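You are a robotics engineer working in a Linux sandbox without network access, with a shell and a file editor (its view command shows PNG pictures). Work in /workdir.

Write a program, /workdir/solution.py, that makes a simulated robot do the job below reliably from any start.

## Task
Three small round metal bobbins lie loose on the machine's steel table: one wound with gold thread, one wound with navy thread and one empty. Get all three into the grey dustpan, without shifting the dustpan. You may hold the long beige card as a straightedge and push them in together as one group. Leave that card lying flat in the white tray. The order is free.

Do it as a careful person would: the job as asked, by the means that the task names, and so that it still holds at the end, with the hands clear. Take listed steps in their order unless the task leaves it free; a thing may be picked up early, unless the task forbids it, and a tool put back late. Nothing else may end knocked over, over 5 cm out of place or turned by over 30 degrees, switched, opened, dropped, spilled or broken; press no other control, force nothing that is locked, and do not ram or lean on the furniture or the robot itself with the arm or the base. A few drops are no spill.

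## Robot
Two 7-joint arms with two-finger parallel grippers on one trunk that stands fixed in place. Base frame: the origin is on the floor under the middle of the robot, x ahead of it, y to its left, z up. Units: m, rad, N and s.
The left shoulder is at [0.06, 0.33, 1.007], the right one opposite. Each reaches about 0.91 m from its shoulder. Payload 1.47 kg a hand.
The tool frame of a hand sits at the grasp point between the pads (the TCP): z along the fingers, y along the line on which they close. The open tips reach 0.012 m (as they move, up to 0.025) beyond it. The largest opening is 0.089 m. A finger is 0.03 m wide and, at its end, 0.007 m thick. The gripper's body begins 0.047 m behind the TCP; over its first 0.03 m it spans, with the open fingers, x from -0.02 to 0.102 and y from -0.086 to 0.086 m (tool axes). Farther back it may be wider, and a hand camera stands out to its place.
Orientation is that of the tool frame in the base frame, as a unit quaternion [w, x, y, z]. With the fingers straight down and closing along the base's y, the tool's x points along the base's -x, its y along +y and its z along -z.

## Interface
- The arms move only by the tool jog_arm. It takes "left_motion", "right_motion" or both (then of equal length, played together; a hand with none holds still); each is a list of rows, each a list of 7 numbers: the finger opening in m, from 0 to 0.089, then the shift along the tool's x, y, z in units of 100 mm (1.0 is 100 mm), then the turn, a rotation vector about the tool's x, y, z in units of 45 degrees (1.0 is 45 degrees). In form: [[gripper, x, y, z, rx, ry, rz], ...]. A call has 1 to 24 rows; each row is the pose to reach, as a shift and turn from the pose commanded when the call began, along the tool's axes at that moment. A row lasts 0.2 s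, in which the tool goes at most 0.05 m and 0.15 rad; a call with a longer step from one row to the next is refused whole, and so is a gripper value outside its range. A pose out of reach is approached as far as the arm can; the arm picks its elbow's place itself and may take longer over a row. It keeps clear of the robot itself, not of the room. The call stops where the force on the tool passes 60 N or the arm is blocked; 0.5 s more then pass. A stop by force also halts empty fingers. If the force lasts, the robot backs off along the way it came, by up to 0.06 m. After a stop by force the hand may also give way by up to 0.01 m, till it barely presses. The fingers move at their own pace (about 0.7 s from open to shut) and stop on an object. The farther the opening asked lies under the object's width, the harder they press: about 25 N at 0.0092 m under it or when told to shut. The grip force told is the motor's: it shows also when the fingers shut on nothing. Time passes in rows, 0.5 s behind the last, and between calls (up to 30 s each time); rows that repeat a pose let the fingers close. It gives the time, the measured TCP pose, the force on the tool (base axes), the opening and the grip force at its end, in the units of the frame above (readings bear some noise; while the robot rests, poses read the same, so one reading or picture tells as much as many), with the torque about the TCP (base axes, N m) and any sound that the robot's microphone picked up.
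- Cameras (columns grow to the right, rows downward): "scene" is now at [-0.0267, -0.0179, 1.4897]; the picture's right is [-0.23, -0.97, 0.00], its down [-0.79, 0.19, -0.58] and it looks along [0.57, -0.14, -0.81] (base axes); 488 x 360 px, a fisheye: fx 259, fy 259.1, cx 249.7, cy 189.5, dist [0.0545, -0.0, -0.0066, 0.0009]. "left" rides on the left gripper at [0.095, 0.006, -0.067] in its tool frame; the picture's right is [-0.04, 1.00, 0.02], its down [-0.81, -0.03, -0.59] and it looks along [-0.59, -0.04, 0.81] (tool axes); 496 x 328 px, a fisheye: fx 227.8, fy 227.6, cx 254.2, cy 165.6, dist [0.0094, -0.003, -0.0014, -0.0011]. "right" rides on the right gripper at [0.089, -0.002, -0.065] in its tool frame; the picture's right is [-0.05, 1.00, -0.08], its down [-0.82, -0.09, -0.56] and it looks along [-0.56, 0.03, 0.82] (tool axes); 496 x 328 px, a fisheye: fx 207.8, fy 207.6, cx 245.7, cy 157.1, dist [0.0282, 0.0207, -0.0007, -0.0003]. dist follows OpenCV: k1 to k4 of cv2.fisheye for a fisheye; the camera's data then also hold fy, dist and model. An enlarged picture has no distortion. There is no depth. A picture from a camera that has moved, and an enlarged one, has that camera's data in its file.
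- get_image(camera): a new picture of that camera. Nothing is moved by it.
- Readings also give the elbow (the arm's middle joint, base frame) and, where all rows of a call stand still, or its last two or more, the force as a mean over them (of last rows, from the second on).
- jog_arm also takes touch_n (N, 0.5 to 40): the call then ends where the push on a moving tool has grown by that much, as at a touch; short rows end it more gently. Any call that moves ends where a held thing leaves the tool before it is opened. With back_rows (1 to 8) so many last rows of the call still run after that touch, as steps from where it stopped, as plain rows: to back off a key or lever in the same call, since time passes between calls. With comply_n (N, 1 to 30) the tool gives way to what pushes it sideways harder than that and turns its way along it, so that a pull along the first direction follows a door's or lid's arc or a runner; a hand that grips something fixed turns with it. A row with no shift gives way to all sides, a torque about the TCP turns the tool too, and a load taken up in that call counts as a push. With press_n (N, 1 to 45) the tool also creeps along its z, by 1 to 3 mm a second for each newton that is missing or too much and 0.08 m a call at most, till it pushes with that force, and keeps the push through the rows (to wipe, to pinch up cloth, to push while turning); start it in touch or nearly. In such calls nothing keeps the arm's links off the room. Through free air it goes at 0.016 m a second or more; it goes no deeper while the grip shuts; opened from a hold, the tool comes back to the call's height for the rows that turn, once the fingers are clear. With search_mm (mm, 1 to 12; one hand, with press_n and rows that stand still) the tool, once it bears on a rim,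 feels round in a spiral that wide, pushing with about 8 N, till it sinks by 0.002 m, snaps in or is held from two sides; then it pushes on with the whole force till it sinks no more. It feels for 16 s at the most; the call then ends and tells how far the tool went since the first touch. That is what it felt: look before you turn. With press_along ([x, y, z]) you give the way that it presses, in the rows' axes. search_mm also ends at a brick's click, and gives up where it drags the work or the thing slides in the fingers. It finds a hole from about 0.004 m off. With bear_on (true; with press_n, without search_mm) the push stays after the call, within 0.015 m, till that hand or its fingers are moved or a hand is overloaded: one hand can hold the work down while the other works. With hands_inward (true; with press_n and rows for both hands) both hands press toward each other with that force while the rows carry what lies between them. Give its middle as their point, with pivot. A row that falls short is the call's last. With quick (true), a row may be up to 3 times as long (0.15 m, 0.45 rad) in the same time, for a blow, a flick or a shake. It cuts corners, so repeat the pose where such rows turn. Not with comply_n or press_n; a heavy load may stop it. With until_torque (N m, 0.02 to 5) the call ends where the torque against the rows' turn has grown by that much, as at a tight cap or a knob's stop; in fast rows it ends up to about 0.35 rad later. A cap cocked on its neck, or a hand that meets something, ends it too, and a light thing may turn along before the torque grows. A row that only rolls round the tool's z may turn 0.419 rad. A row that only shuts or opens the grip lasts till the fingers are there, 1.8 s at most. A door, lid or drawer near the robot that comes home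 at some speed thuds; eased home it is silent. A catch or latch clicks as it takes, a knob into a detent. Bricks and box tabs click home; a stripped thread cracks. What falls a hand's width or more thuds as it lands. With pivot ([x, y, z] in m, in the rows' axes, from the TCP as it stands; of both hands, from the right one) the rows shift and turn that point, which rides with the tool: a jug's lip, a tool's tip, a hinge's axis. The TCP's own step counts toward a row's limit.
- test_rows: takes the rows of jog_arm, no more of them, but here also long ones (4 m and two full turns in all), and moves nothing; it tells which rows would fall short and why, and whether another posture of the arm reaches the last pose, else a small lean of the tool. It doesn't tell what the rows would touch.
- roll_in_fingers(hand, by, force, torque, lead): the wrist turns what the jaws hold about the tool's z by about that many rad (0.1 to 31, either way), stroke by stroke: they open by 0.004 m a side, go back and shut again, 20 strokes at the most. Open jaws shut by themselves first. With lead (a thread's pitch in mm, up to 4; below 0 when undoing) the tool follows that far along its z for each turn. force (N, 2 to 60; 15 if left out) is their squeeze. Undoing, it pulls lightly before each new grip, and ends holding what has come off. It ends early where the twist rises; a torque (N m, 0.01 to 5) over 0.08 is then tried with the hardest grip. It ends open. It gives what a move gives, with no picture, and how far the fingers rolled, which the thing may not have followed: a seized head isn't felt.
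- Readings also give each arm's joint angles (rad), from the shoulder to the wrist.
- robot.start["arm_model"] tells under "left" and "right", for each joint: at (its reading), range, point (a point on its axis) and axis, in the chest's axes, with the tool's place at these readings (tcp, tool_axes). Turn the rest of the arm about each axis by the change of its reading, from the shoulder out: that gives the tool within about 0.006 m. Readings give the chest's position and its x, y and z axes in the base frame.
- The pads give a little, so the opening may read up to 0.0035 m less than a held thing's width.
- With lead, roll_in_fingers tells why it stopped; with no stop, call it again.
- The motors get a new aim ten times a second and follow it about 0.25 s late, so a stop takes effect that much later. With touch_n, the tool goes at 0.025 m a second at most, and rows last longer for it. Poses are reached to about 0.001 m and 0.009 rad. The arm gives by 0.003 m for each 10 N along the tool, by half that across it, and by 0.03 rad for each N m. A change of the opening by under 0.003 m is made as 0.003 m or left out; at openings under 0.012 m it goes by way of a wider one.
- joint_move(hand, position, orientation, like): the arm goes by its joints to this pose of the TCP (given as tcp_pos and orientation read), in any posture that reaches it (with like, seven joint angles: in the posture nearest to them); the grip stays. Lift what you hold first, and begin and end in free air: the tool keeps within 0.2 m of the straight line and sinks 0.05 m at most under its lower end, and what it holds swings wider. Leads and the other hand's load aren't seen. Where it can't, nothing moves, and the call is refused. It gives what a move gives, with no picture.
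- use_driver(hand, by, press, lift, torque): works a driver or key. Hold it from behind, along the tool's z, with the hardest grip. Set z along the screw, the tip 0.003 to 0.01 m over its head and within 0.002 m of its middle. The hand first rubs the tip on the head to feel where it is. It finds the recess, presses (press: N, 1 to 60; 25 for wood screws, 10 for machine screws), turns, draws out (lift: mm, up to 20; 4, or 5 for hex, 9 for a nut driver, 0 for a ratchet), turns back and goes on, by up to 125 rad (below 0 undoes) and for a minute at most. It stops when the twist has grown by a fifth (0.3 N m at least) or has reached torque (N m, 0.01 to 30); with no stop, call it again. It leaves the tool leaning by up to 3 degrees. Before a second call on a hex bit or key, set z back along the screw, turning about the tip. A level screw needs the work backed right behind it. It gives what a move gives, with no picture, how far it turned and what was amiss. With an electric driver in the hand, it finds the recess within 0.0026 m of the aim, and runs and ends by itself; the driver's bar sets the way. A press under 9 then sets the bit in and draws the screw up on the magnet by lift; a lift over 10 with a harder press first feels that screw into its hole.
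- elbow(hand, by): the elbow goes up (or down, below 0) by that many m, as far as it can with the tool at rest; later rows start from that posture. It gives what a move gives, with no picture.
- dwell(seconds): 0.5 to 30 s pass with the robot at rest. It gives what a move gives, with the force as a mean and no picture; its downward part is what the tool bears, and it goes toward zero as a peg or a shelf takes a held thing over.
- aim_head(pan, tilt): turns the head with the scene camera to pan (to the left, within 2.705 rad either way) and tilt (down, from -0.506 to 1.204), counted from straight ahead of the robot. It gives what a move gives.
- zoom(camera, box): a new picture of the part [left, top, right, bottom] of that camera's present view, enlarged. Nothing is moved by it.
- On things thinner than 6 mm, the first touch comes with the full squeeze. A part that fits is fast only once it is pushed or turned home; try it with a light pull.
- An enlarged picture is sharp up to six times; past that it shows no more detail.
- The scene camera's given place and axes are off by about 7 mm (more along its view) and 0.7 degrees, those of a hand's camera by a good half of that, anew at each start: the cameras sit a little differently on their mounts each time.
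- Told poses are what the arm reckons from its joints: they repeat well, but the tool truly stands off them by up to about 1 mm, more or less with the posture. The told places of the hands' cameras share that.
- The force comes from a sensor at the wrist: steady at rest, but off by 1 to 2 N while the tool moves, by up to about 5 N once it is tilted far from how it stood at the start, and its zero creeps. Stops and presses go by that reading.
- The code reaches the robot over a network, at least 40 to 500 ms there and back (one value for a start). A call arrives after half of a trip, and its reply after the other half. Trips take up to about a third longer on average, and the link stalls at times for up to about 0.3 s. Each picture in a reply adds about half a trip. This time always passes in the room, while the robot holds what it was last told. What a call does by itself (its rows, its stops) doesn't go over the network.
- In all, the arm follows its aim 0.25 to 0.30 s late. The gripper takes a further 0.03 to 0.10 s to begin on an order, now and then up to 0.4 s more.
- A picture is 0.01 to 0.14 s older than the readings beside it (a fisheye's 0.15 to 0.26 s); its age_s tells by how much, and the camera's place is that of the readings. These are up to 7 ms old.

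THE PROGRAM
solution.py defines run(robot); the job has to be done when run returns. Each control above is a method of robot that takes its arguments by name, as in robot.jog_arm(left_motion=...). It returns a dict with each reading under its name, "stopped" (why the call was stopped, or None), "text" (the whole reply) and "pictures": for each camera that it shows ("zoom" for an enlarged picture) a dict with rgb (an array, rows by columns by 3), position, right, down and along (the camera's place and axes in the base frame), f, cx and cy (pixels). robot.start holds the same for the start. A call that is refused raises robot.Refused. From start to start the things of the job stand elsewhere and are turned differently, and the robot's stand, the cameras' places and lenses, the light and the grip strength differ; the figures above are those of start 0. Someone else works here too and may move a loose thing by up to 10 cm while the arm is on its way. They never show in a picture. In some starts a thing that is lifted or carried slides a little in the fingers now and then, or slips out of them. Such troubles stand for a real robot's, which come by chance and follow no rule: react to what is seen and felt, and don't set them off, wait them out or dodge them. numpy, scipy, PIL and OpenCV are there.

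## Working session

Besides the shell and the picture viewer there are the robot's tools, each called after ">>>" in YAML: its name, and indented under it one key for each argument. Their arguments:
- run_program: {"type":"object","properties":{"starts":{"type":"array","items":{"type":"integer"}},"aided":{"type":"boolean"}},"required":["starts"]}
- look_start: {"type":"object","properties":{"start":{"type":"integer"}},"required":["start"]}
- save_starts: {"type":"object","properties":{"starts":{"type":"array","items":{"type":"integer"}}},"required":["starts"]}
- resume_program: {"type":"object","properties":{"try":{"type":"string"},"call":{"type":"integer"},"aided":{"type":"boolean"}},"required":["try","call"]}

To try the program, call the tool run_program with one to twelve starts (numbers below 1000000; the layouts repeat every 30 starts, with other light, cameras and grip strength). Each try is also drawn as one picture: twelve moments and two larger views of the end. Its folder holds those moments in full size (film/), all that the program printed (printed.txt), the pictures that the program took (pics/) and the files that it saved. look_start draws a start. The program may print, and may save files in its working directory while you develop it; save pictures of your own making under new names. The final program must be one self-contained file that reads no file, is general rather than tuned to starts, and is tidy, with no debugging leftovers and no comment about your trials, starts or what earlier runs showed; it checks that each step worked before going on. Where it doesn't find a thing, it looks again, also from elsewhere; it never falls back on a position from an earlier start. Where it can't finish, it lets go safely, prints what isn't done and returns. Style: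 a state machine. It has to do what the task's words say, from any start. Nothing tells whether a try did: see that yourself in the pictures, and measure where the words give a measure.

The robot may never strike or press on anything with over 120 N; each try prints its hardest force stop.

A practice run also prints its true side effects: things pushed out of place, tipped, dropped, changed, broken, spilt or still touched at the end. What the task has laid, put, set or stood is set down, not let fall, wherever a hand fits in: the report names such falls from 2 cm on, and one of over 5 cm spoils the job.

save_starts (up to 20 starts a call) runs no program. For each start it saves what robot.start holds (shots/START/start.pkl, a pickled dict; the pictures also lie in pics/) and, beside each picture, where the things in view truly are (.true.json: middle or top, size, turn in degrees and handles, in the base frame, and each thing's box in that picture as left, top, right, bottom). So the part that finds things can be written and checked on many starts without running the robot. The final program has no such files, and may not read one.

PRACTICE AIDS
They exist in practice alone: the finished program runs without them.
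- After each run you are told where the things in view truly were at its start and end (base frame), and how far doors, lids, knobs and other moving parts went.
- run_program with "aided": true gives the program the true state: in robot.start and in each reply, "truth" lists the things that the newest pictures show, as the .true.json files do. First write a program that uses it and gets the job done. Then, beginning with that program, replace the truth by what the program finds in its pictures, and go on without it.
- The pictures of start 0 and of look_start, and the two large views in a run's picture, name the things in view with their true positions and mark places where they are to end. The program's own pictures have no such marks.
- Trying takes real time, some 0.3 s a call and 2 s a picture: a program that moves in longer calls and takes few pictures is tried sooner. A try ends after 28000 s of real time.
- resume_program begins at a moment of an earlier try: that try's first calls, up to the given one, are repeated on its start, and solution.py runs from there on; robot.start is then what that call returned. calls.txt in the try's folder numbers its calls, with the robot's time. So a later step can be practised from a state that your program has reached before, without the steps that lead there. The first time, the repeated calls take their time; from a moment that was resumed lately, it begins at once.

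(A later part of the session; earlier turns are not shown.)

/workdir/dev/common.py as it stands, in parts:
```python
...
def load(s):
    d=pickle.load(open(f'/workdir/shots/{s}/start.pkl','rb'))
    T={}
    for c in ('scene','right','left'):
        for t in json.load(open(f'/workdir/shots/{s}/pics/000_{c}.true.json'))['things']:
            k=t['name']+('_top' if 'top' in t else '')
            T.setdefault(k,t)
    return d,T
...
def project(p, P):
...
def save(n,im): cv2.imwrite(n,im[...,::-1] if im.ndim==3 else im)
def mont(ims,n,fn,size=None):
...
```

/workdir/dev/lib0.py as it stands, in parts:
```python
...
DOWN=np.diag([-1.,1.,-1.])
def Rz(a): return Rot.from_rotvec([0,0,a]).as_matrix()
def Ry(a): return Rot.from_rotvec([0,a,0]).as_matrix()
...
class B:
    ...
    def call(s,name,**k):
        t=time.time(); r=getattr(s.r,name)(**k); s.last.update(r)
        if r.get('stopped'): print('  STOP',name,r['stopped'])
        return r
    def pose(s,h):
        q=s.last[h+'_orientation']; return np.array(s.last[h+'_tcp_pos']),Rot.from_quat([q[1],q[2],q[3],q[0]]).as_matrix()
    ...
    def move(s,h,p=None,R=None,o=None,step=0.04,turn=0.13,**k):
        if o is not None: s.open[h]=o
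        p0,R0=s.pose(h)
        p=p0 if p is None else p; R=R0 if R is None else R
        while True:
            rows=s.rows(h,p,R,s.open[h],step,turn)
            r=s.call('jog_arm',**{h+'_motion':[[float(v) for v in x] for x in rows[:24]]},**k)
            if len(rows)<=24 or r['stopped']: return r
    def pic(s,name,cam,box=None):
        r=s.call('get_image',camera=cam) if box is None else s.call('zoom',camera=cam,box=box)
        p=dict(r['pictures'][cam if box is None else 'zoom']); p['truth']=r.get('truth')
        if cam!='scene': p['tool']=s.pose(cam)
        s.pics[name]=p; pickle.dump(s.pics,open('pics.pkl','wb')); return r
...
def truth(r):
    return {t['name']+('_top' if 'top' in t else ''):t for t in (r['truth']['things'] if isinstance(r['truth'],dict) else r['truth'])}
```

View /workdir/dev/a.png

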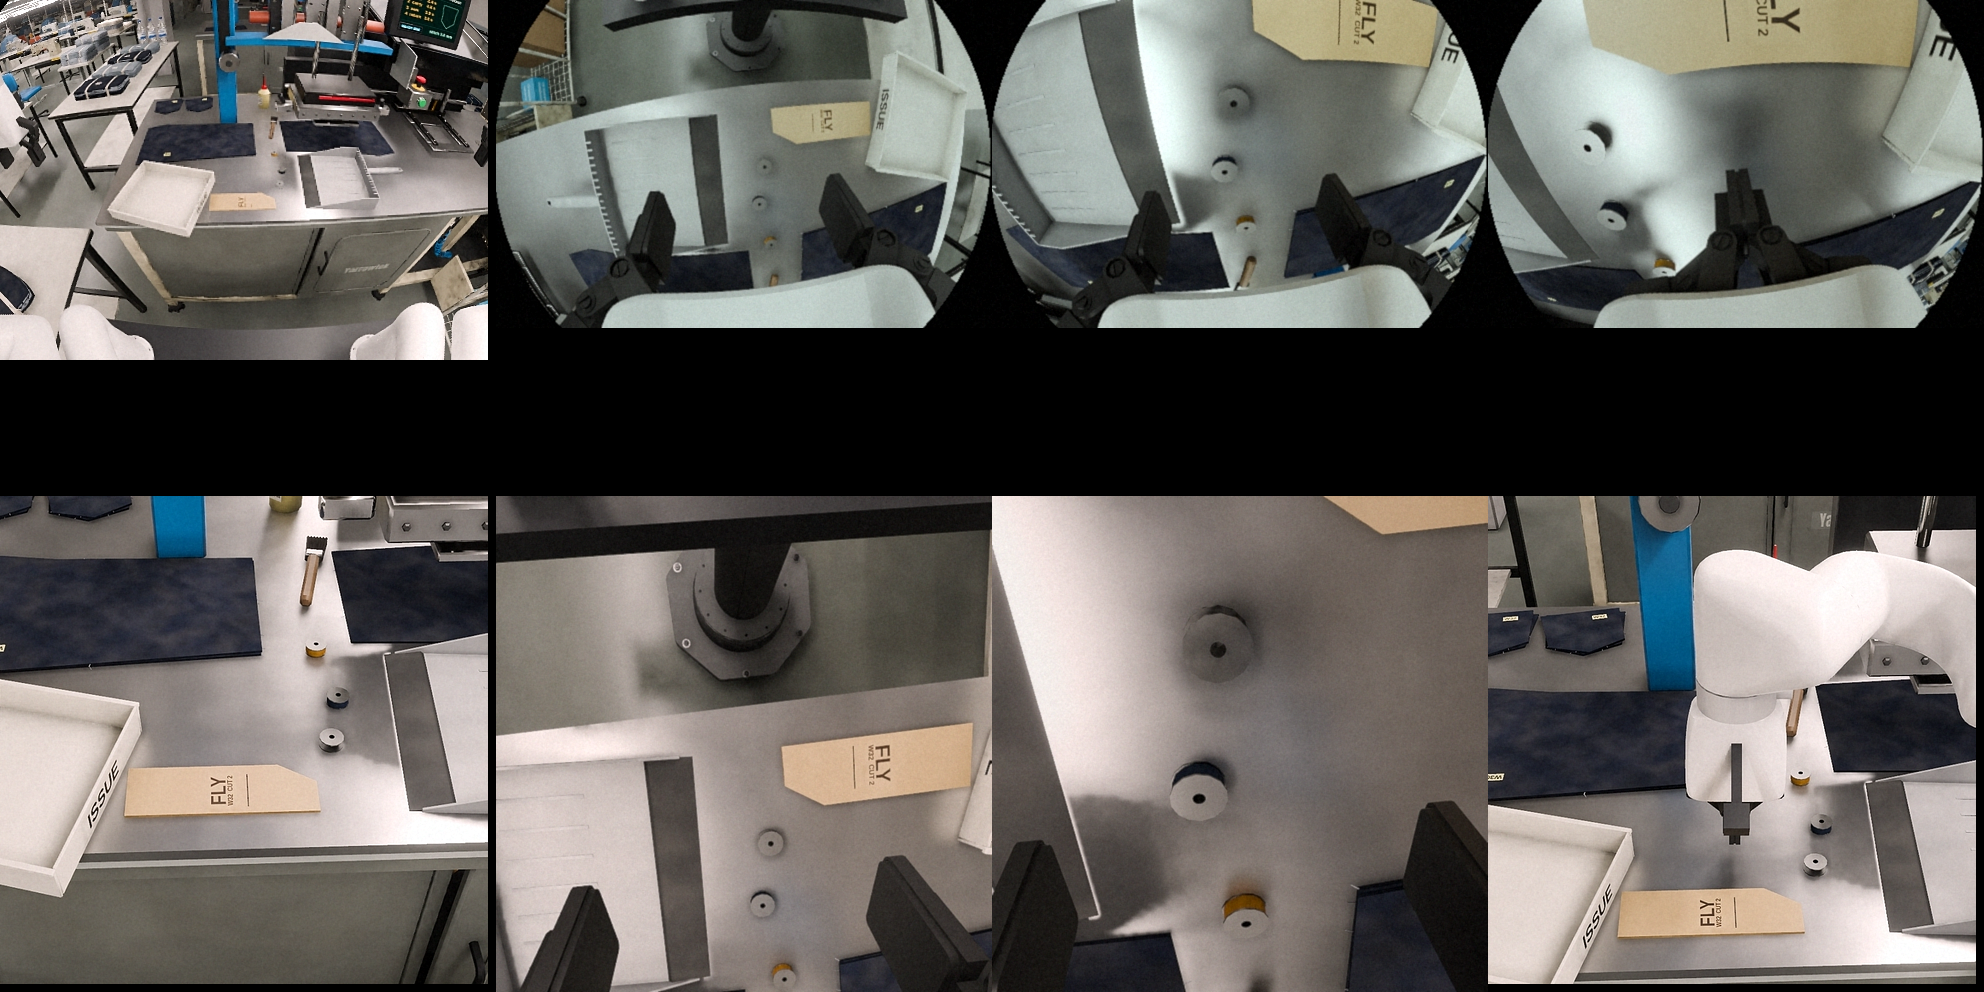

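```bash
cd /workdir/dev; python3 -c "
from common import *
P=pickle.load(open('../runs/004_start0/pics.pkl','rb'))
seen=set()
for k in P:
  for t in P[k]['truth']:
    if t['name'] not in seen: seen.add(t['name']); print(t)
p=P['scene']; save('a.png',cv2.resize(p['rgb'][0:260,100:488],None,fx=4,fy=4,interpolation=cv2.INTER_CUBIC))
for q in ([0.833,-0.298,1.093],[0.833,-0.298,0.922],[0.75,-0.2,1.05],[0.75,-0.4,1.05]): print((project(p,q)-[100,0])*4)
"
cat > kin.py <<'E'
import numpy as np
from scipy.spatial.transform import Rotation as Rot
class Kin:
    def __init__(s,start,h):
        m=start['arm_model'][h]; C=np.array(start['chest axes']).T; c=np.array(start['chest position'])
        s.at=np.array(m['at']); s.rng=np.array(m['range']); s.pt=np.array(m['point'])@C.T+c
        s.ax=np.array(m['axis'])@C.T; s.ax/=np.linalg.norm(s.ax,axis=1)[:,None]
        s.tcp=C@m['tcp']+c; s.R=C@np.array(m['tool_axes']).T
    def fk(s,q):
        R=np.eye(3); t=np.zeros(3); P=[];A=[]
        Rs=Rot.from_rotvec(s.ax*(q-s.at)[:,None]).as_matrix()
        for i in range(7):
            P.append(R@s.pt[i]+t); A.append(R@s.ax[i])
            t=t+R@(s.pt[i]-Rs[i]@s.pt[i]); R=R@Rs[i]
        return R@s.tcp+t,R@s.R,np.array(P),np.array(A)
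    def ik(s,p,R,q0,pull=0.0,it=60,margin=0.1):
        q=np.array(q0,float)
        for k in range(it):
            t,M,P,A=s.fk(q)
            e=np.r_[p-t,0.3*Rot.from_matrix(R@M.T).as_rotvec()]
            if np.linalg.norm(e)<3e-4 and (k>15 or not pull): return q
            J=np.vstack([np.cross(A,t-P).T,0.3*A.T])
            Ji=J.T@np.linalg.inv(J@J.T+1e-4*np.eye(6))
            dq=Ji@e
            if k<15 and pull:
                g=np.zeros(7); g[2]=(q0[2]-q[2])*pull; dq+=g-Ji@(J@g)
            q=np.clip(q+dq*min(1,0.4/max(abs(dq).max(),1e-9)),s.rng[:,0]+margin,s.rng[:,1]-margin)
        return None
E
python3 -c "
from common import *; from kin import *; from lib0 import *
np.set_printoptions(precision=3,suppress=True,linewidth=160)
d,T=load(0)
for h in ('left','right'):
    K=Kin(d,h); t,M,P,A=K.fk(np.zeros(7)); print(h,t,M,P,A,sep='\n')
print(K.fk(np.array([2.939, -0.972, -1.796, 1.33, -0.941, 1.531, -2.096]))[:2])
print(K.fk(np.array([3.061, -0.798, -1.792, 0.614, -0.621, 2.351, -2.339]))[:2])
"
```

```text
{'name': 'full gold bobbin', 'centre': [0.704, -0.082, 0.927], 'size': [0.026, 0.025, 0.011], 'yaw': 27.0, 'tilt': 0, 'foot_top_z': [0.922, 0.933]}
{'name': 'dustpan', 'top': [0.571, -0.294, 0.927], 'size': [0.143, 0.202], 'yaw': 88.0}
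{'name': 'empty bobbin', 'centre': [0.546, -0.088, 0.927], 'size': [0.026, 0.025, 0.011], 'yaw': 70.0, 'tilt': 0, 'foot_top_z': [0.922, 0.933]}
{'name': 'full navy bobbin', 'centre': [0.612, -0.101, 0.927], 'size': [0.026, 0.025, 0.011], 'yaw': 129.0, 'tilt': 0, 'foot_top_z': [0.922, 0.933]}
{'name': 'fly pattern', 'centre': [0.483, 0.026, 0.923], 'size': [0.062, 0.19, 0.003], 'yaw': 2.0, 'tilt': 0, 'foot_top_z': [0.922, 0.925]}
{'name': 'issue tray', 'top': [0.492, 0.264, 0.925], 'size': [0.205, 0.245], 'yaw': -14.0}
{'name': 'second pocket setter folder', 'centre': [0.833, -0.298, 1.093], 'moves': 'slides', 'axis': [0.0, 0.0, -1.0], 'now': -0.0, 'shut_open': [0.0, 0.1]}
{'name': 'lint brush', 'centre': [0.868, -0.088, 0.93], 'size': [0.154, 0.027, 0.017], 'yaw': -10.0, 'tilt': 0, 'foot_top_z': [0.922, 0.938]}
{'name': 'back panel', 'centre': [0.829, -0.343, 0.923], 'size': [0.44, 0.26, 0.003], 'yaw': -88.0, 'tilt': 0, 'foot_top_z': [0.922, 0.925]}
[926.3723261  404.03753698]
[894.98932317 556.61062717]
[832.26471453 486.5513268 ]
[1047.63249641  497.04446344]
left
[-0.041  0.33   1.889]
[[-1.    -0.001  0.   ]
 [ 0.001 -1.    -0.   ]
 [ 0.    -0.     1.   ]]
[[ 0.06   0.33   1.007]
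 [ 0.06   0.33   1.007]
 [ 0.06   0.33   1.3  ]
 [ 0.113  0.33   1.3  ]
 [ 0.035  0.33   1.643]
 [ 0.035  0.33   1.643]
 [-0.041  0.33   1.74 ]]
[[ 0.     0.    -1.   ]
 [ 0.     1.     0.   ]
 [-0.     0.    -1.   ]
 [ 0.001  1.     0.   ]
 [-0.     0.    -1.   ]
 [ 0.001  1.     0.   ]
 [-0.     0.    -1.   ]]
right
[-0.041 -0.33   1.889]
[[-1. -0.  0.]
 [ 0. -1.  0.]
 [ 0.  0.  1.]]
[[ 0.06  -0.33   1.007]
 [ 0.06  -0.33   1.007]
 [ 0.06  -0.33   1.3  ]
 [ 0.112 -0.33   1.3  ]
 [ 0.035 -0.33   1.642]
 [ 0.035 -0.33   1.642]
 [-0.041 -0.33   1.74 ]]
[[ 0.  0.  1.]
 [ 0.  1.  0.]
 [ 0. -0.  1.]
 [ 0.  1.  0.]
 [-0.  0.  1.]
 [ 0.  1. -0.]
 [ 0.  0.  1.]]
(array([ 0.58 , -0.   ,  0.946]), array([[-1.   ,  0.003,  0.001],
       [ 0.003,  1.   , -0.006],
       [-0.001, -0.006, -1.   ]]))
(array([ 0.505, -0.132,  1.16 ]), array([[-0.933,  0.006, -0.359],
       [ 0.005,  1.   ,  0.004],
       [ 0.359,  0.002, -0.933]]))
```

View /workdir/dev/a.png

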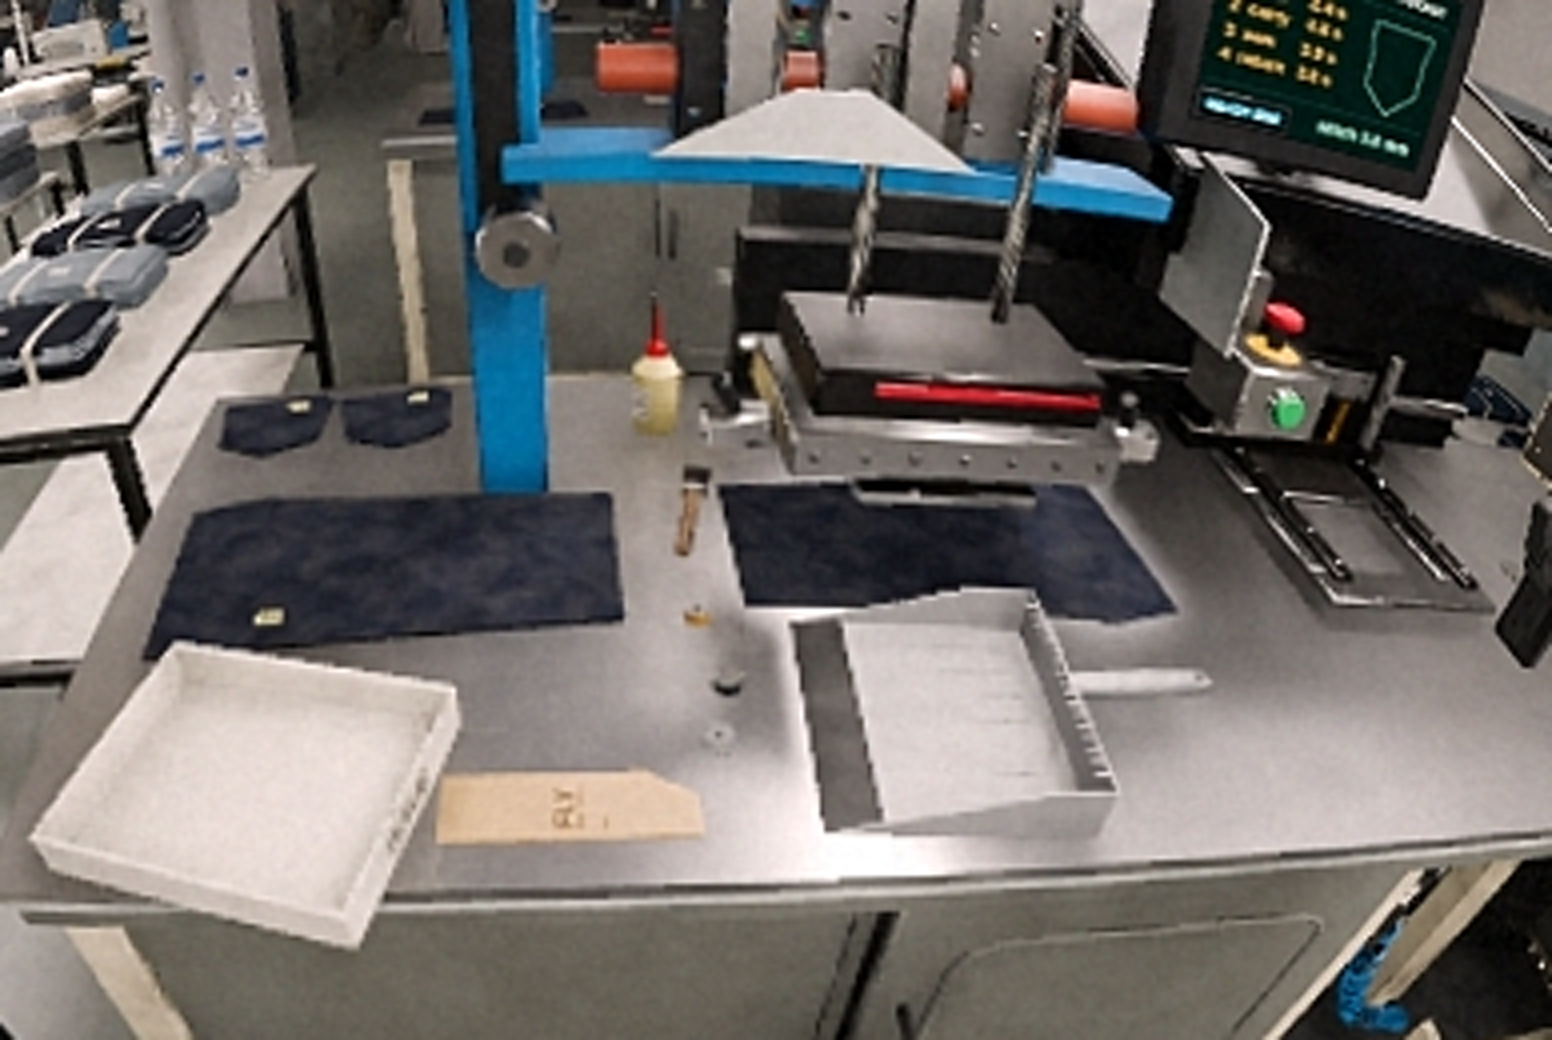

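```bash
cd /workdir/dev; cat > k1.py <<'E'
from common import *; from kin import *; from lib0 import *
np.set_printoptions(precision=2,suppress=True,linewidth=160)
d,T=load(0); rng=np.random.default_rng(0)
K=Kin(d,'left')
def side(yaw,pitch,sg):
    R=np.array([[0,0,1],[sg,0,0],[0,sg,0]],float)
    return Rz(yaw)@Ry(pitch)@R
for sg in (1,-1):
  for p,R in (([0.40,0.05,0.92],side(0,0,sg)),):
    print(sg,p); S=[]
    for i in range(80):
        q0=rng.uniform(K.rng[:,0],K.rng[:,1])*0.8; q0[1]=abs(q0[1])*.5; q0[2]*=0.4
        q=K.ik(np.array(p),R,q0)
        if q is not None and q[1]>0 and abs(q[2])<1.6: S.append(q)
    S.sort(key=lambda q:(np.sign(q[5]),q[2]))
    for q in S[::3]:
        P=K.fk(q)[2]; print('  ',q,'elbow',P[3],'wrist',P[5])
E
python3 k1.py
```

```text
1 [0.4, 0.05, 0.92]
   [ 2.59  1.76 -1.37  2.3  -2.95 -0.27  0.09] elbow [-0.16  0.14  0.94] wrist [ 0.15 -0.03  0.91]
   [ 2.78  1.72 -1.14  2.78  0.64 -0.03  2.95] elbow [-0.19  0.18  0.94] wrist [0.15 0.12 0.91]
   [ 1.54  0.75 -0.26  2.49  1.33 -1.42  1.69] elbow [0.08 0.09 1.19] wrist [0.15 0.06 0.84]
   [ 1.37  0.73 -0.11  2.48  1.28 -1.52  1.66] elbow [0.11 0.1  1.19] wrist [0.15 0.06 0.84]
   [ 1.3   0.73 -0.05  2.48  1.26 -1.56  1.64] elbow [0.13 0.11 1.19] wrist [0.15 0.06 0.84]
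   [ 1.9   0.16 -0.67  2.68 -1.86  1.37 -1.86] elbow [0.06 0.24 1.29] wrist [0.15 0.07 0.99]
   [ 1.3   0.13 -0.08  2.69 -1.9   1.45 -1.88] elbow [0.09 0.25 1.29] wrist [0.15 0.07 0.99]
   [ 1.    0.13  0.22  2.69 -1.91  1.49 -1.89] elbow [0.1  0.25 1.29] wrist [0.15 0.07 0.99]
   [ 0.29  0.2   0.93  2.7  -1.96  1.6  -1.93] elbow [0.13 0.26 1.29] wrist [0.15 0.08 0.99]
   [-0.3   1.    1.41  2.78 -2.52  2.24 -2.36] elbow [0.32 0.36 1.16] wrist [0.15 0.1  0.97]
-1 [0.4, 0.05, 0.92]
   [ 1.54  0.75 -0.27  2.49  1.33 -1.41 -1.45] elbow [0.08 0.09 1.19] wrist [0.15 0.06 0.84]
   [ 1.3   0.73 -0.05  2.48  1.26 -1.56 -1.5 ] elbow [0.12 0.1  1.19] wrist [0.15 0.06 0.84]
   [ 1.3   0.73 -0.05  2.48  1.26 -1.56 -1.5 ] elbow [0.13 0.11 1.19] wrist [0.15 0.06 0.84]
   [ 1.3   0.73 -0.05  2.48  1.26 -1.56 -1.5 ] elbow [0.13 0.11 1.19] wrist [0.15 0.06 0.84]
   [ 1.3   0.73 -0.05  2.48  1.26 -1.56 -1.5 ] elbow [0.13 0.11 1.19] wrist [0.15 0.06 0.84]
   [ 2.65  0.92 -1.44  2.65 -1.61  0.63  1.4 ] elbow [-0.13  0.17  1.18] wrist [0.15 0.06 0.99]
   [ 1.76  0.15 -0.54  2.68 -1.87  1.39  1.28] elbow [0.07 0.24 1.29] wrist [0.15 0.07 0.99]
   [ 1.4   0.13 -0.18  2.69 -1.89  1.44  1.26] elbow [0.08 0.24 1.29] wrist [0.15 0.07 0.99]
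   [ 0.49  0.16  0.73  2.69 -1.94  1.56  1.23] elbow [0.12 0.26 1.29] wrist [0.15 0.08 0.99]
   [-0.55  1.85  1.14  2.78  2.55  2.25 -0.15] elbow [0.32 0.43 0.91] wrist [0.15 0.13 0.91]
   [ 0.04  0.31  1.17  2.71 -2.02  1.71  1.17] elbow [0.17 0.28 1.28] wrist [0.15 0.08 0.99]
   [-0.45  1.56  1.25  2.81  2.95  2.37  0.16] elbow [0.35 0.41 0.99] wrist [0.15 0.13 0.93]
```

```bash
cd /workdir; cat > dev/lib1.py <<'E'
def seed(h,p,R):
    sg=1 if h=='right' else -1
    az=np.arctan2(p[1]+0.33*sg,p[0]-0.06); yaw=np.arctan2(-R[1,0],-R[0,0])
    j7=(sg*(az-yaw))%(2*np.pi)-np.pi
    return np.array([sg*az,0.4,0,1.5,0,1.3,j7])
def goto(b,K,h,p,R,q0=None):
    p=np.array(p,float); q=K[h].ik(p,R,seed(h,p,R) if q0 is None else q0,pull=0.7)
    if q is None: print('no ik',h,p); return None
    x,y,z,w=Rot.from_matrix(R).as_quat()
    try: return b.call('joint_move',hand=h,position=p.tolist(),orientation=[float(w),float(x),float(y),float(z)],like=q.tolist())
    except b.r.Refused as e: print('refused',h,p,e)
def proj(p,P):
    R=np.array([p['right'],p['down'],p['along']],float)
    c=(np.asarray(P,float)-p['position'])@R.T
    r=np.hypot(c[...,0],c[...,1]); th=np.arctan2(r,c[...,2]); k=p['dist']
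    s=th*(1+k[0]*th**2+k[1]*th**4+k[2]*th**6+k[3]*th**8)/np.maximum(r,1e-9)
    return np.stack([p['cx']+p['f']*c[...,0]*s,p['cy']+p['fy']*c[...,1]*s],-1)
def boxof(p,P):
    uv=proj(p,P); H,W=p['rgb'].shape[:2]
    return [int(max(0,uv[:,0].min())),int(max(0,uv[:,1].min())),int(min(W,uv[:,0].max())),int(min(H,uv[:,1].max()))]
def rect(x0,x1,y0,y1,z): return np.array([[x,y,z] for x in (x0,x1) for y in (y0,(y0+y1)/2,y1)])
def side(yaw,pitch):
    return Rz(yaw)@Ry(pitch)@np.array([[0,0,1],[1,0,0],[0,1,0]],float)
E
cat dev/lib0.py dev/kin.py dev/lib1.py > solution.py; cat >> solution.py <<'E'
def run(robot):
    b=B(robot); T=truth(robot.start); z=T['fly pattern']['foot_top_z'][0]
    K={h:Kin(robot.start,h) for h in ('left','right')}
    def sh(tag): 
        l=b.last; print(tag,l['time_s'],l['left_tcp_pos'],l['left_ft_force'],l['left_torque'],l['left_opening'],l['left_grasp_force'],l['left_joint angles'])
    def look(n,reg=(0.3,0.65,-0.15,0.4)):
        r=b.pic(n,'scene',boxof(b.pics['scene'],rect(*reg,z))); c=truth(r).get('fly pattern'); print(n,c); return c
    goto(b,K,'right',[0.30,-0.5,1.25],Rz(-0.9)@DOWN)
    b.call('aim_head',pan=0.0,tilt=0.85); b.pic('scene','scene')
    h='left'
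    E=[]
    for y in (0.05,-0.1):
        goto(b,K,h,[0.37,y,z+0.12],Rz(0)@DOWN); b.move(h,[0.37,y,z+0.014],o=0.012); sh('pre')
        b.move(h,[0.43,y,z+0.014],step=0.003,touch_n=3); sh('edge'); E.append(b.pose(h)[0][:2]+[0.015,0])
        b.move(h,[0.37,y,z+0.014]); b.move(h,[0.37,y,z+0.12])
    v=(E[0]-E[1]); v/=np.linalg.norm(v); u=np.array([v[1],-v[0]]); ty=np.arctan2(u[1],u[0])
    c=T['fly pattern']; cy=np.radians(c['yaw']); c0=np.array(c['centre'][:2]); W=c['size'][0]
    def at(c,yaw,t,s): return c+Rz(yaw)[:2,:2]@[t,s]
    goto(b,K,h,[*c0,z+0.18],Rz(cy+np.pi)@DOWN); b.move(h,o=0.066); b.pic('l1','left')
    p=at(c0,cy,0.008,-0.03)
    b.move(h,[*p,z+0.035],Rz(cy+np.pi)@DOWN); b.move(h,[*p,z+0.012],step=0.002,touch_n=3); sh('touch')
    b.call('jog_arm',left_motion=[[0.066,0,0,0,0,0,0]]*4,press_n=7); sh('press')
    gy=ty+np.radians(30); g=E[1]+v*0.09+u*0.02
    b.move(h,[*at(g,gy,0.008,-0.03),b.pose(h)[0][2]],Rz(gy+np.pi)@DOWN,step=0.008,turn=0.06,press_n=7); sh('dragged')
    b.pic('l2','left')
    b.move(h,b.pose(h)[0]+[0,0,0.16]); b.pic('l3','left'); print('goal',g,np.degrees(gy))
    c=look('s1') 
    g2=at(g,gy,-W/2+0.018-0.024,0.04); R=side(gy,0)
    b.move(h,o=0.03)
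    goto(b,K,h,[*(g2-0.04*R[:2,2]),z+0.12],side(gy,0.5),[1.3,0.1,0,2.5,-1.9,1.45,-1.9]); sh('side')
    b.move(h,[*(g2-0.04*R[:2,2]),z+0.002],R); sh('level'); b.pic('s2','scene'); b.pic('l4','left')
    b.move(h,[*g2,z+0.002],R,step=0.004,touch_n=3); sh('in'); look('s3',(0.3,0.55,-0.12,0.15))
    r=b.move(h,o=0.0); sh('shut'); b.pic('l5','left')
    b.move(h,[*g2,z+0.012]); sh('lift')
    b.move(h,[*(g2+0.09*u),z+0.11],side(gy,0.87),step=0.02,turn=0.1); sh('pitched'); look('s4'); b.pic('l6','left')
    t=T['issue tray_top']; ty=np.radians(t['yaw']); R=side(ty,0.87)
    far=np.array([*at(np.array(t['top'][:2]),ty,W/2+0.025,0.04),t['top'][2]+0.002]); p=far-R[:,2]*(W-0.018+0.024)
    b.move(h,[*p[:2],z+0.115],R,step=0.025,turn=0.1); sh('over'); look('s5')
    b.move(h,p,R,step=0.004,touch_n=3); sh('down'); look('s6')
    b.call('jog_arm',left_motion=[[o,0,0,0,0,0,0] for o in (0.015,0.03,0.045,0.055)]); b.open[h]=0.055; sh('open'); look('s7'); b.pic('l7','left')
    tip=b.pose(h)[0]+R@[0,-0.0345,0.021]; R2=side(ty,1.15); tip[2]=t['top'][2]+0.005; tip[:2]-=0.02*Rz(ty)[:2,0]
    b.move(h,tip-R2@[0,-0.0345,0.021],R2,step=0.004,turn=0.04); sh('out'); look('s8'); b.pic('l8','left')
    b.move(h,b.pose(h)[0]+[0,0,0.13]); look('s9')
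E
```

```text
(no output)
```

>>> run_program:
  starts: [0]
  aided: true

```text
start 0: the program ran to its end; ended at 236 s after 172 calls; force stops 0; side effects: none; picture: runs/005_start0/film.png
truly, at the start (base frame, m): full gold bobbin middle [0.704, -0.082, 0.927], turned 27.0 degrees; dustpan top [0.571, -0.294, 0.927], turned 88.0 degrees; empty bobbin middle [0.546, -0.088, 0.927], turned 70.0 degrees; full navy bobbin middle [0.612, -0.101, 0.927], turned 129.0 degrees; fly pattern middle [0.483, 0.026, 0.923], turned 2.0 degrees; issue tray top [0.492, 0.264, 0.925], turned -14.0 degrees; issue tray middle [0.492, 0.264, 0.942], turned -14.0 degrees; dustpan middle [0.57, -0.331, 0.954], turned 88.0 degrees
truly, at the end (base frame, m): full gold bobbin middle [0.704, -0.082, 0.927], turned 27.0 degrees; dustpan top [0.571, -0.294, 0.927], turned 88.0 degrees; empty bobbin middle [0.546, -0.088, 0.927], turned 70.0 degrees; full navy bobbin middle [0.612, -0.101, 0.927], turned 129.0 degrees; fly pattern middle [0.529, 0.167, 0.956], turned 2.0 degrees; issue tray top [0.492, 0.278, 0.925], turned -11.0 degrees; issue tray middle [0.492, 0.278, 0.942], turned -11.0 degrees; back panel middle [0.787, 0.207, 0.926], turned 93.0 degrees; back panel middle [0.788, 0.206, 0.923], turned 92.0 degrees
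0.48] 0.0297 0.1 [1.122, 0.058, 0.246, 2.018, -0.977, 1.613, -2.529]
level 53.8 [0.3431, -0.0153, 0.9235] [-2.2, 3.6, 0.4] [-0.03, 0.09, -0.75] 0.0297 0.0 [1.251, 0.548, 0.227, 2.023, -1.262, 1.901, -2.075]
in 58.3 [0.3778, 0.0044, 0.924] [-2.3, 3.5, 0.8] [-0.08, 0.14, -0.77] 0.0297 0.1 [1.189, 0.506, 0.197, 2.084, -1.318, 1.829, -2.086]
s3 {'name': 'fly pattern', 'centre': [0.424, -0.008, 0.923], 'size': [0.062, 0.19, 0.003], 'yaw': 31.0, 'tilt': 0, 'foot_top_z': [0.922, 0.925]}
shut 60.7 [0.3774, 0.0043, 0.924] [-2.3, 3.4, 0.9] [-0.07, 0.14, -0.74] 0.0033 22.6 [1.189, 0.506, 0.197, 2.084, -1.318, 1.829, -2.086]
lift 62.9 [0.3772, 0.0056, 0.9344] [-2.0, 3.1, 0.7] [-0.07, 0.14, -0.69] 0.0033 22.7 [1.187, 0.476, 0.199, 2.094, -1.318, 1.831, -2.105]
pitched 66.0 [0.4676, 0.0082, 1.0319] [-1.2, 1.6, 0.3] [-0.21, -0.1, -0.25] 0.0033 22.3 [0.822, 0.056, 0.12, 1.925, -0.761, 1.208, -2.916]
s4 {'name': 'fly pattern', 'centre': [0.504, -0.012, 1.003], 'size': [0.062, 0.19, 0.003], 'yaw': 30.0, 'tilt': 50, 'foot_top_z': [0.976, 1.029]}
over 69.7 [0.4864, 0.1338, 1.033] [-0.9, 2.0, -0.1] [-0.24, -0.12, -0.24] 0.0033 22.5 [2.108, -1.021, -1.018, 2.327, -1.511, 1.597, -3.058]
s5 {'name': 'fly pattern', 'centre': [0.514, 0.103, 1.006], 'size': [0.062, 0.19, 0.003], 'yaw': 11.0, 'tilt': 50, 'foot_top_z': [0.979, 1.032]}
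  STOP jog_arm stopped in row 1 (left hand): the force on the tool changed by as much as was asked; the commanded pose now lies on the row's line, as far along as the tool got
down 225.6 [0.4926, 0.2017, 0.9709] [-1.4, 2.1, 3.2] [-0.42, -0.29, -0.32] 0.0036 22.9 [1.326, -0.651, -0.908, 2.623, -1.573, 0.752, -3.058]
s6 {'name': 'fly pattern', 'centre': [0.527, 0.168, 0.963], 'size': [0.062, 0.19, 0.003], 'yaw': 4.0, 'tilt': 11, 'foot_top_z': [0.945, 0.98]}
open 229.1 [0.4917, 0.2002, 0.9689] [-1.0, 2.0, -0.4] [-0.22, -0.14, -0.27] 0.0551 0.2 [1.332, -0.641, -0.908, 2.621, -1.562, 0.754, -3.058]
s7 {'name': 'fly pattern', 'centre': [0.529, 0.167, 0.956], 'size': [0.062, 0.19, 0.003], 'yaw': 2.0, 'tilt': 17, 'foot_top_z': [0.925, 0.986]}
out 231.9 [0.4917, 0.2003, 0.9666] [-1.1, 2.1, -0.3] [-0.23, -0.15, -0.29] 0.0551 0.0 [1.332, -0.641, -0.915, 2.625, -1.573, 0.744, -3.06]
s8 {'name': 'fly pattern', 'centre': [0.529, 0.167, 0.956], 'size': [0.062, 0.19, 0.003], 'yaw': 2.0, 'tilt': 17, 'foot_top_z': [0.925, 0.986]}
s9 {'name': 'fly pattern', 'centre': [0.529, 0.167, 0.956], 'size': [0.062, 0.19, 0.003], 'yaw': 2.0, 'tilt': 17, 'foot_top_z': [0.925, 0.986]}
```

```bash
cd /workdir/dev; head -16 ../runs/005_start0/printed.txt | cut -c1-220; python3 -c "
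from common import *
P=pickle.load(open('../runs/005_start0/pics.pkl','rb'))
mont([P[k]['rgb'] for k in ('l1','l2','l3','l4','l5','l6','s2','l7','s1','s3','s4','s5')],4,'a.png')
"
```

```text
pre 8.7 [0.3705, 0.0497, 0.9369] [-0.2, 0.0, 0.4] [0.0, -0.02, 0.01] 0.0116 0.0 [0.757, -0.134, -0.023, 2.278, -0.003, 1.0, -2.405]
  STOP jog_arm stopped in row 9 (left hand): the force on the tool changed by as much as was asked; the commanded pose now lies on the row's line, as far along as the tool got
edge 11.6 [0.3927, 0.0497, 0.9358] [-1.0, -0.1, 0.1] [0.02, -0.03, 0.01] 0.0116 0.1 [0.74, -0.077, -0.038, 2.222, -0.003, 1.0, -2.438]
pre 18.0 [0.37, -0.0994, 0.9355] [-0.1, 0.0, -0.3] [0.0, -0.01, 0.01] 0.0116 0.1 [0.899, 0.227, 0.051, 1.85, -0.012, 1.066, -2.187]
  STOP jog_arm stopped in row 12 (left hand): the force on the tool changed by as much as was asked; the commanded pose now lies on the row's line, as far along as the tool got
edge 21.4 [0.3978, -0.1, 0.9355] [-1.0, -0.1, 0.1] [0.05, -0.02, 0.01] 0.0119 0.3 [0.867, 0.283, 0.042, 1.773, -0.012, 1.087, -2.227]
  STOP jog_arm stopped in row 9 (left hand): the force on the tool changed by as much as was asked; the commanded pose now lies on the row's line, as far along as the tool got
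touch 35.9 [0.4925, -0.0039, 0.945] [-0.2, 0.2, 0.9] [-0.04, -0.03, 0.0] 0.0657 0.3 [0.632, 0.276, 0.03, 1.756, -0.009, 1.115, 0.696]
press 37.7 [0.4928, -0.0039, 0.9446] [-0.1, -0.2, 6.5] [0.04, 0.03, -0.01] 0.066 1.6 [0.63, 0.272, 0.03, 1.763, -0.009, 1.107, 0.696]
dragged 40.6 [0.4537, -0.0304, 0.9444] [1.1, 1.1, 7.3] [-0.03, -0.01, -0.01] 0.0663 1.6 [0.731, 0.229, 0.012, 1.824, -0.005, 1.086, 1.302]
goal [ 0.42972405 -0.00937122] 31.951205776658817
s1 {'name': 'fly pattern', 'centre': [0.424, -0.008, 0.923], 'size': [0.062, 0.19, 0.003], 'yaw': 31.0, 'tilt': 0, 'foot_top_z': [0.922, 0.925]}
side 51.8 [0.3431, -0.0165, 1.0424] [-1.7, 2.4, 0.3] [-0.21, -0.06, -0.48] 0.0297 0.1 [1.122, 0.058, 0.246, 2.018, -0.977, 1.613, -2.529]
level 53.8 [0.3431, -0.0153, 0.9235] [-2.2, 3.6, 0.4] [-0.03, 0.09, -0.75] 0.0297 0.0 [1.251, 0.548, 0.227, 2.023, -1.262, 1.901, -2.075]
in 58.3 [0.3778, 0.0044, 0.924] [-2.3, 3.5, 0.8] [-0.08, 0.14, -0.77] 0.0297 0.1 [1.189, 0.506, 0.197, 2.084, -1.318, 1.829, -2.086]
s3 {'name': 'fly pattern', 'centre': [0.424, -0.008, 0.923], 'size': [0.062, 0.19, 0.003], 'yaw': 31.0, 'tilt': 0, 'foot_top_z': [0.922, 0.925]}
```

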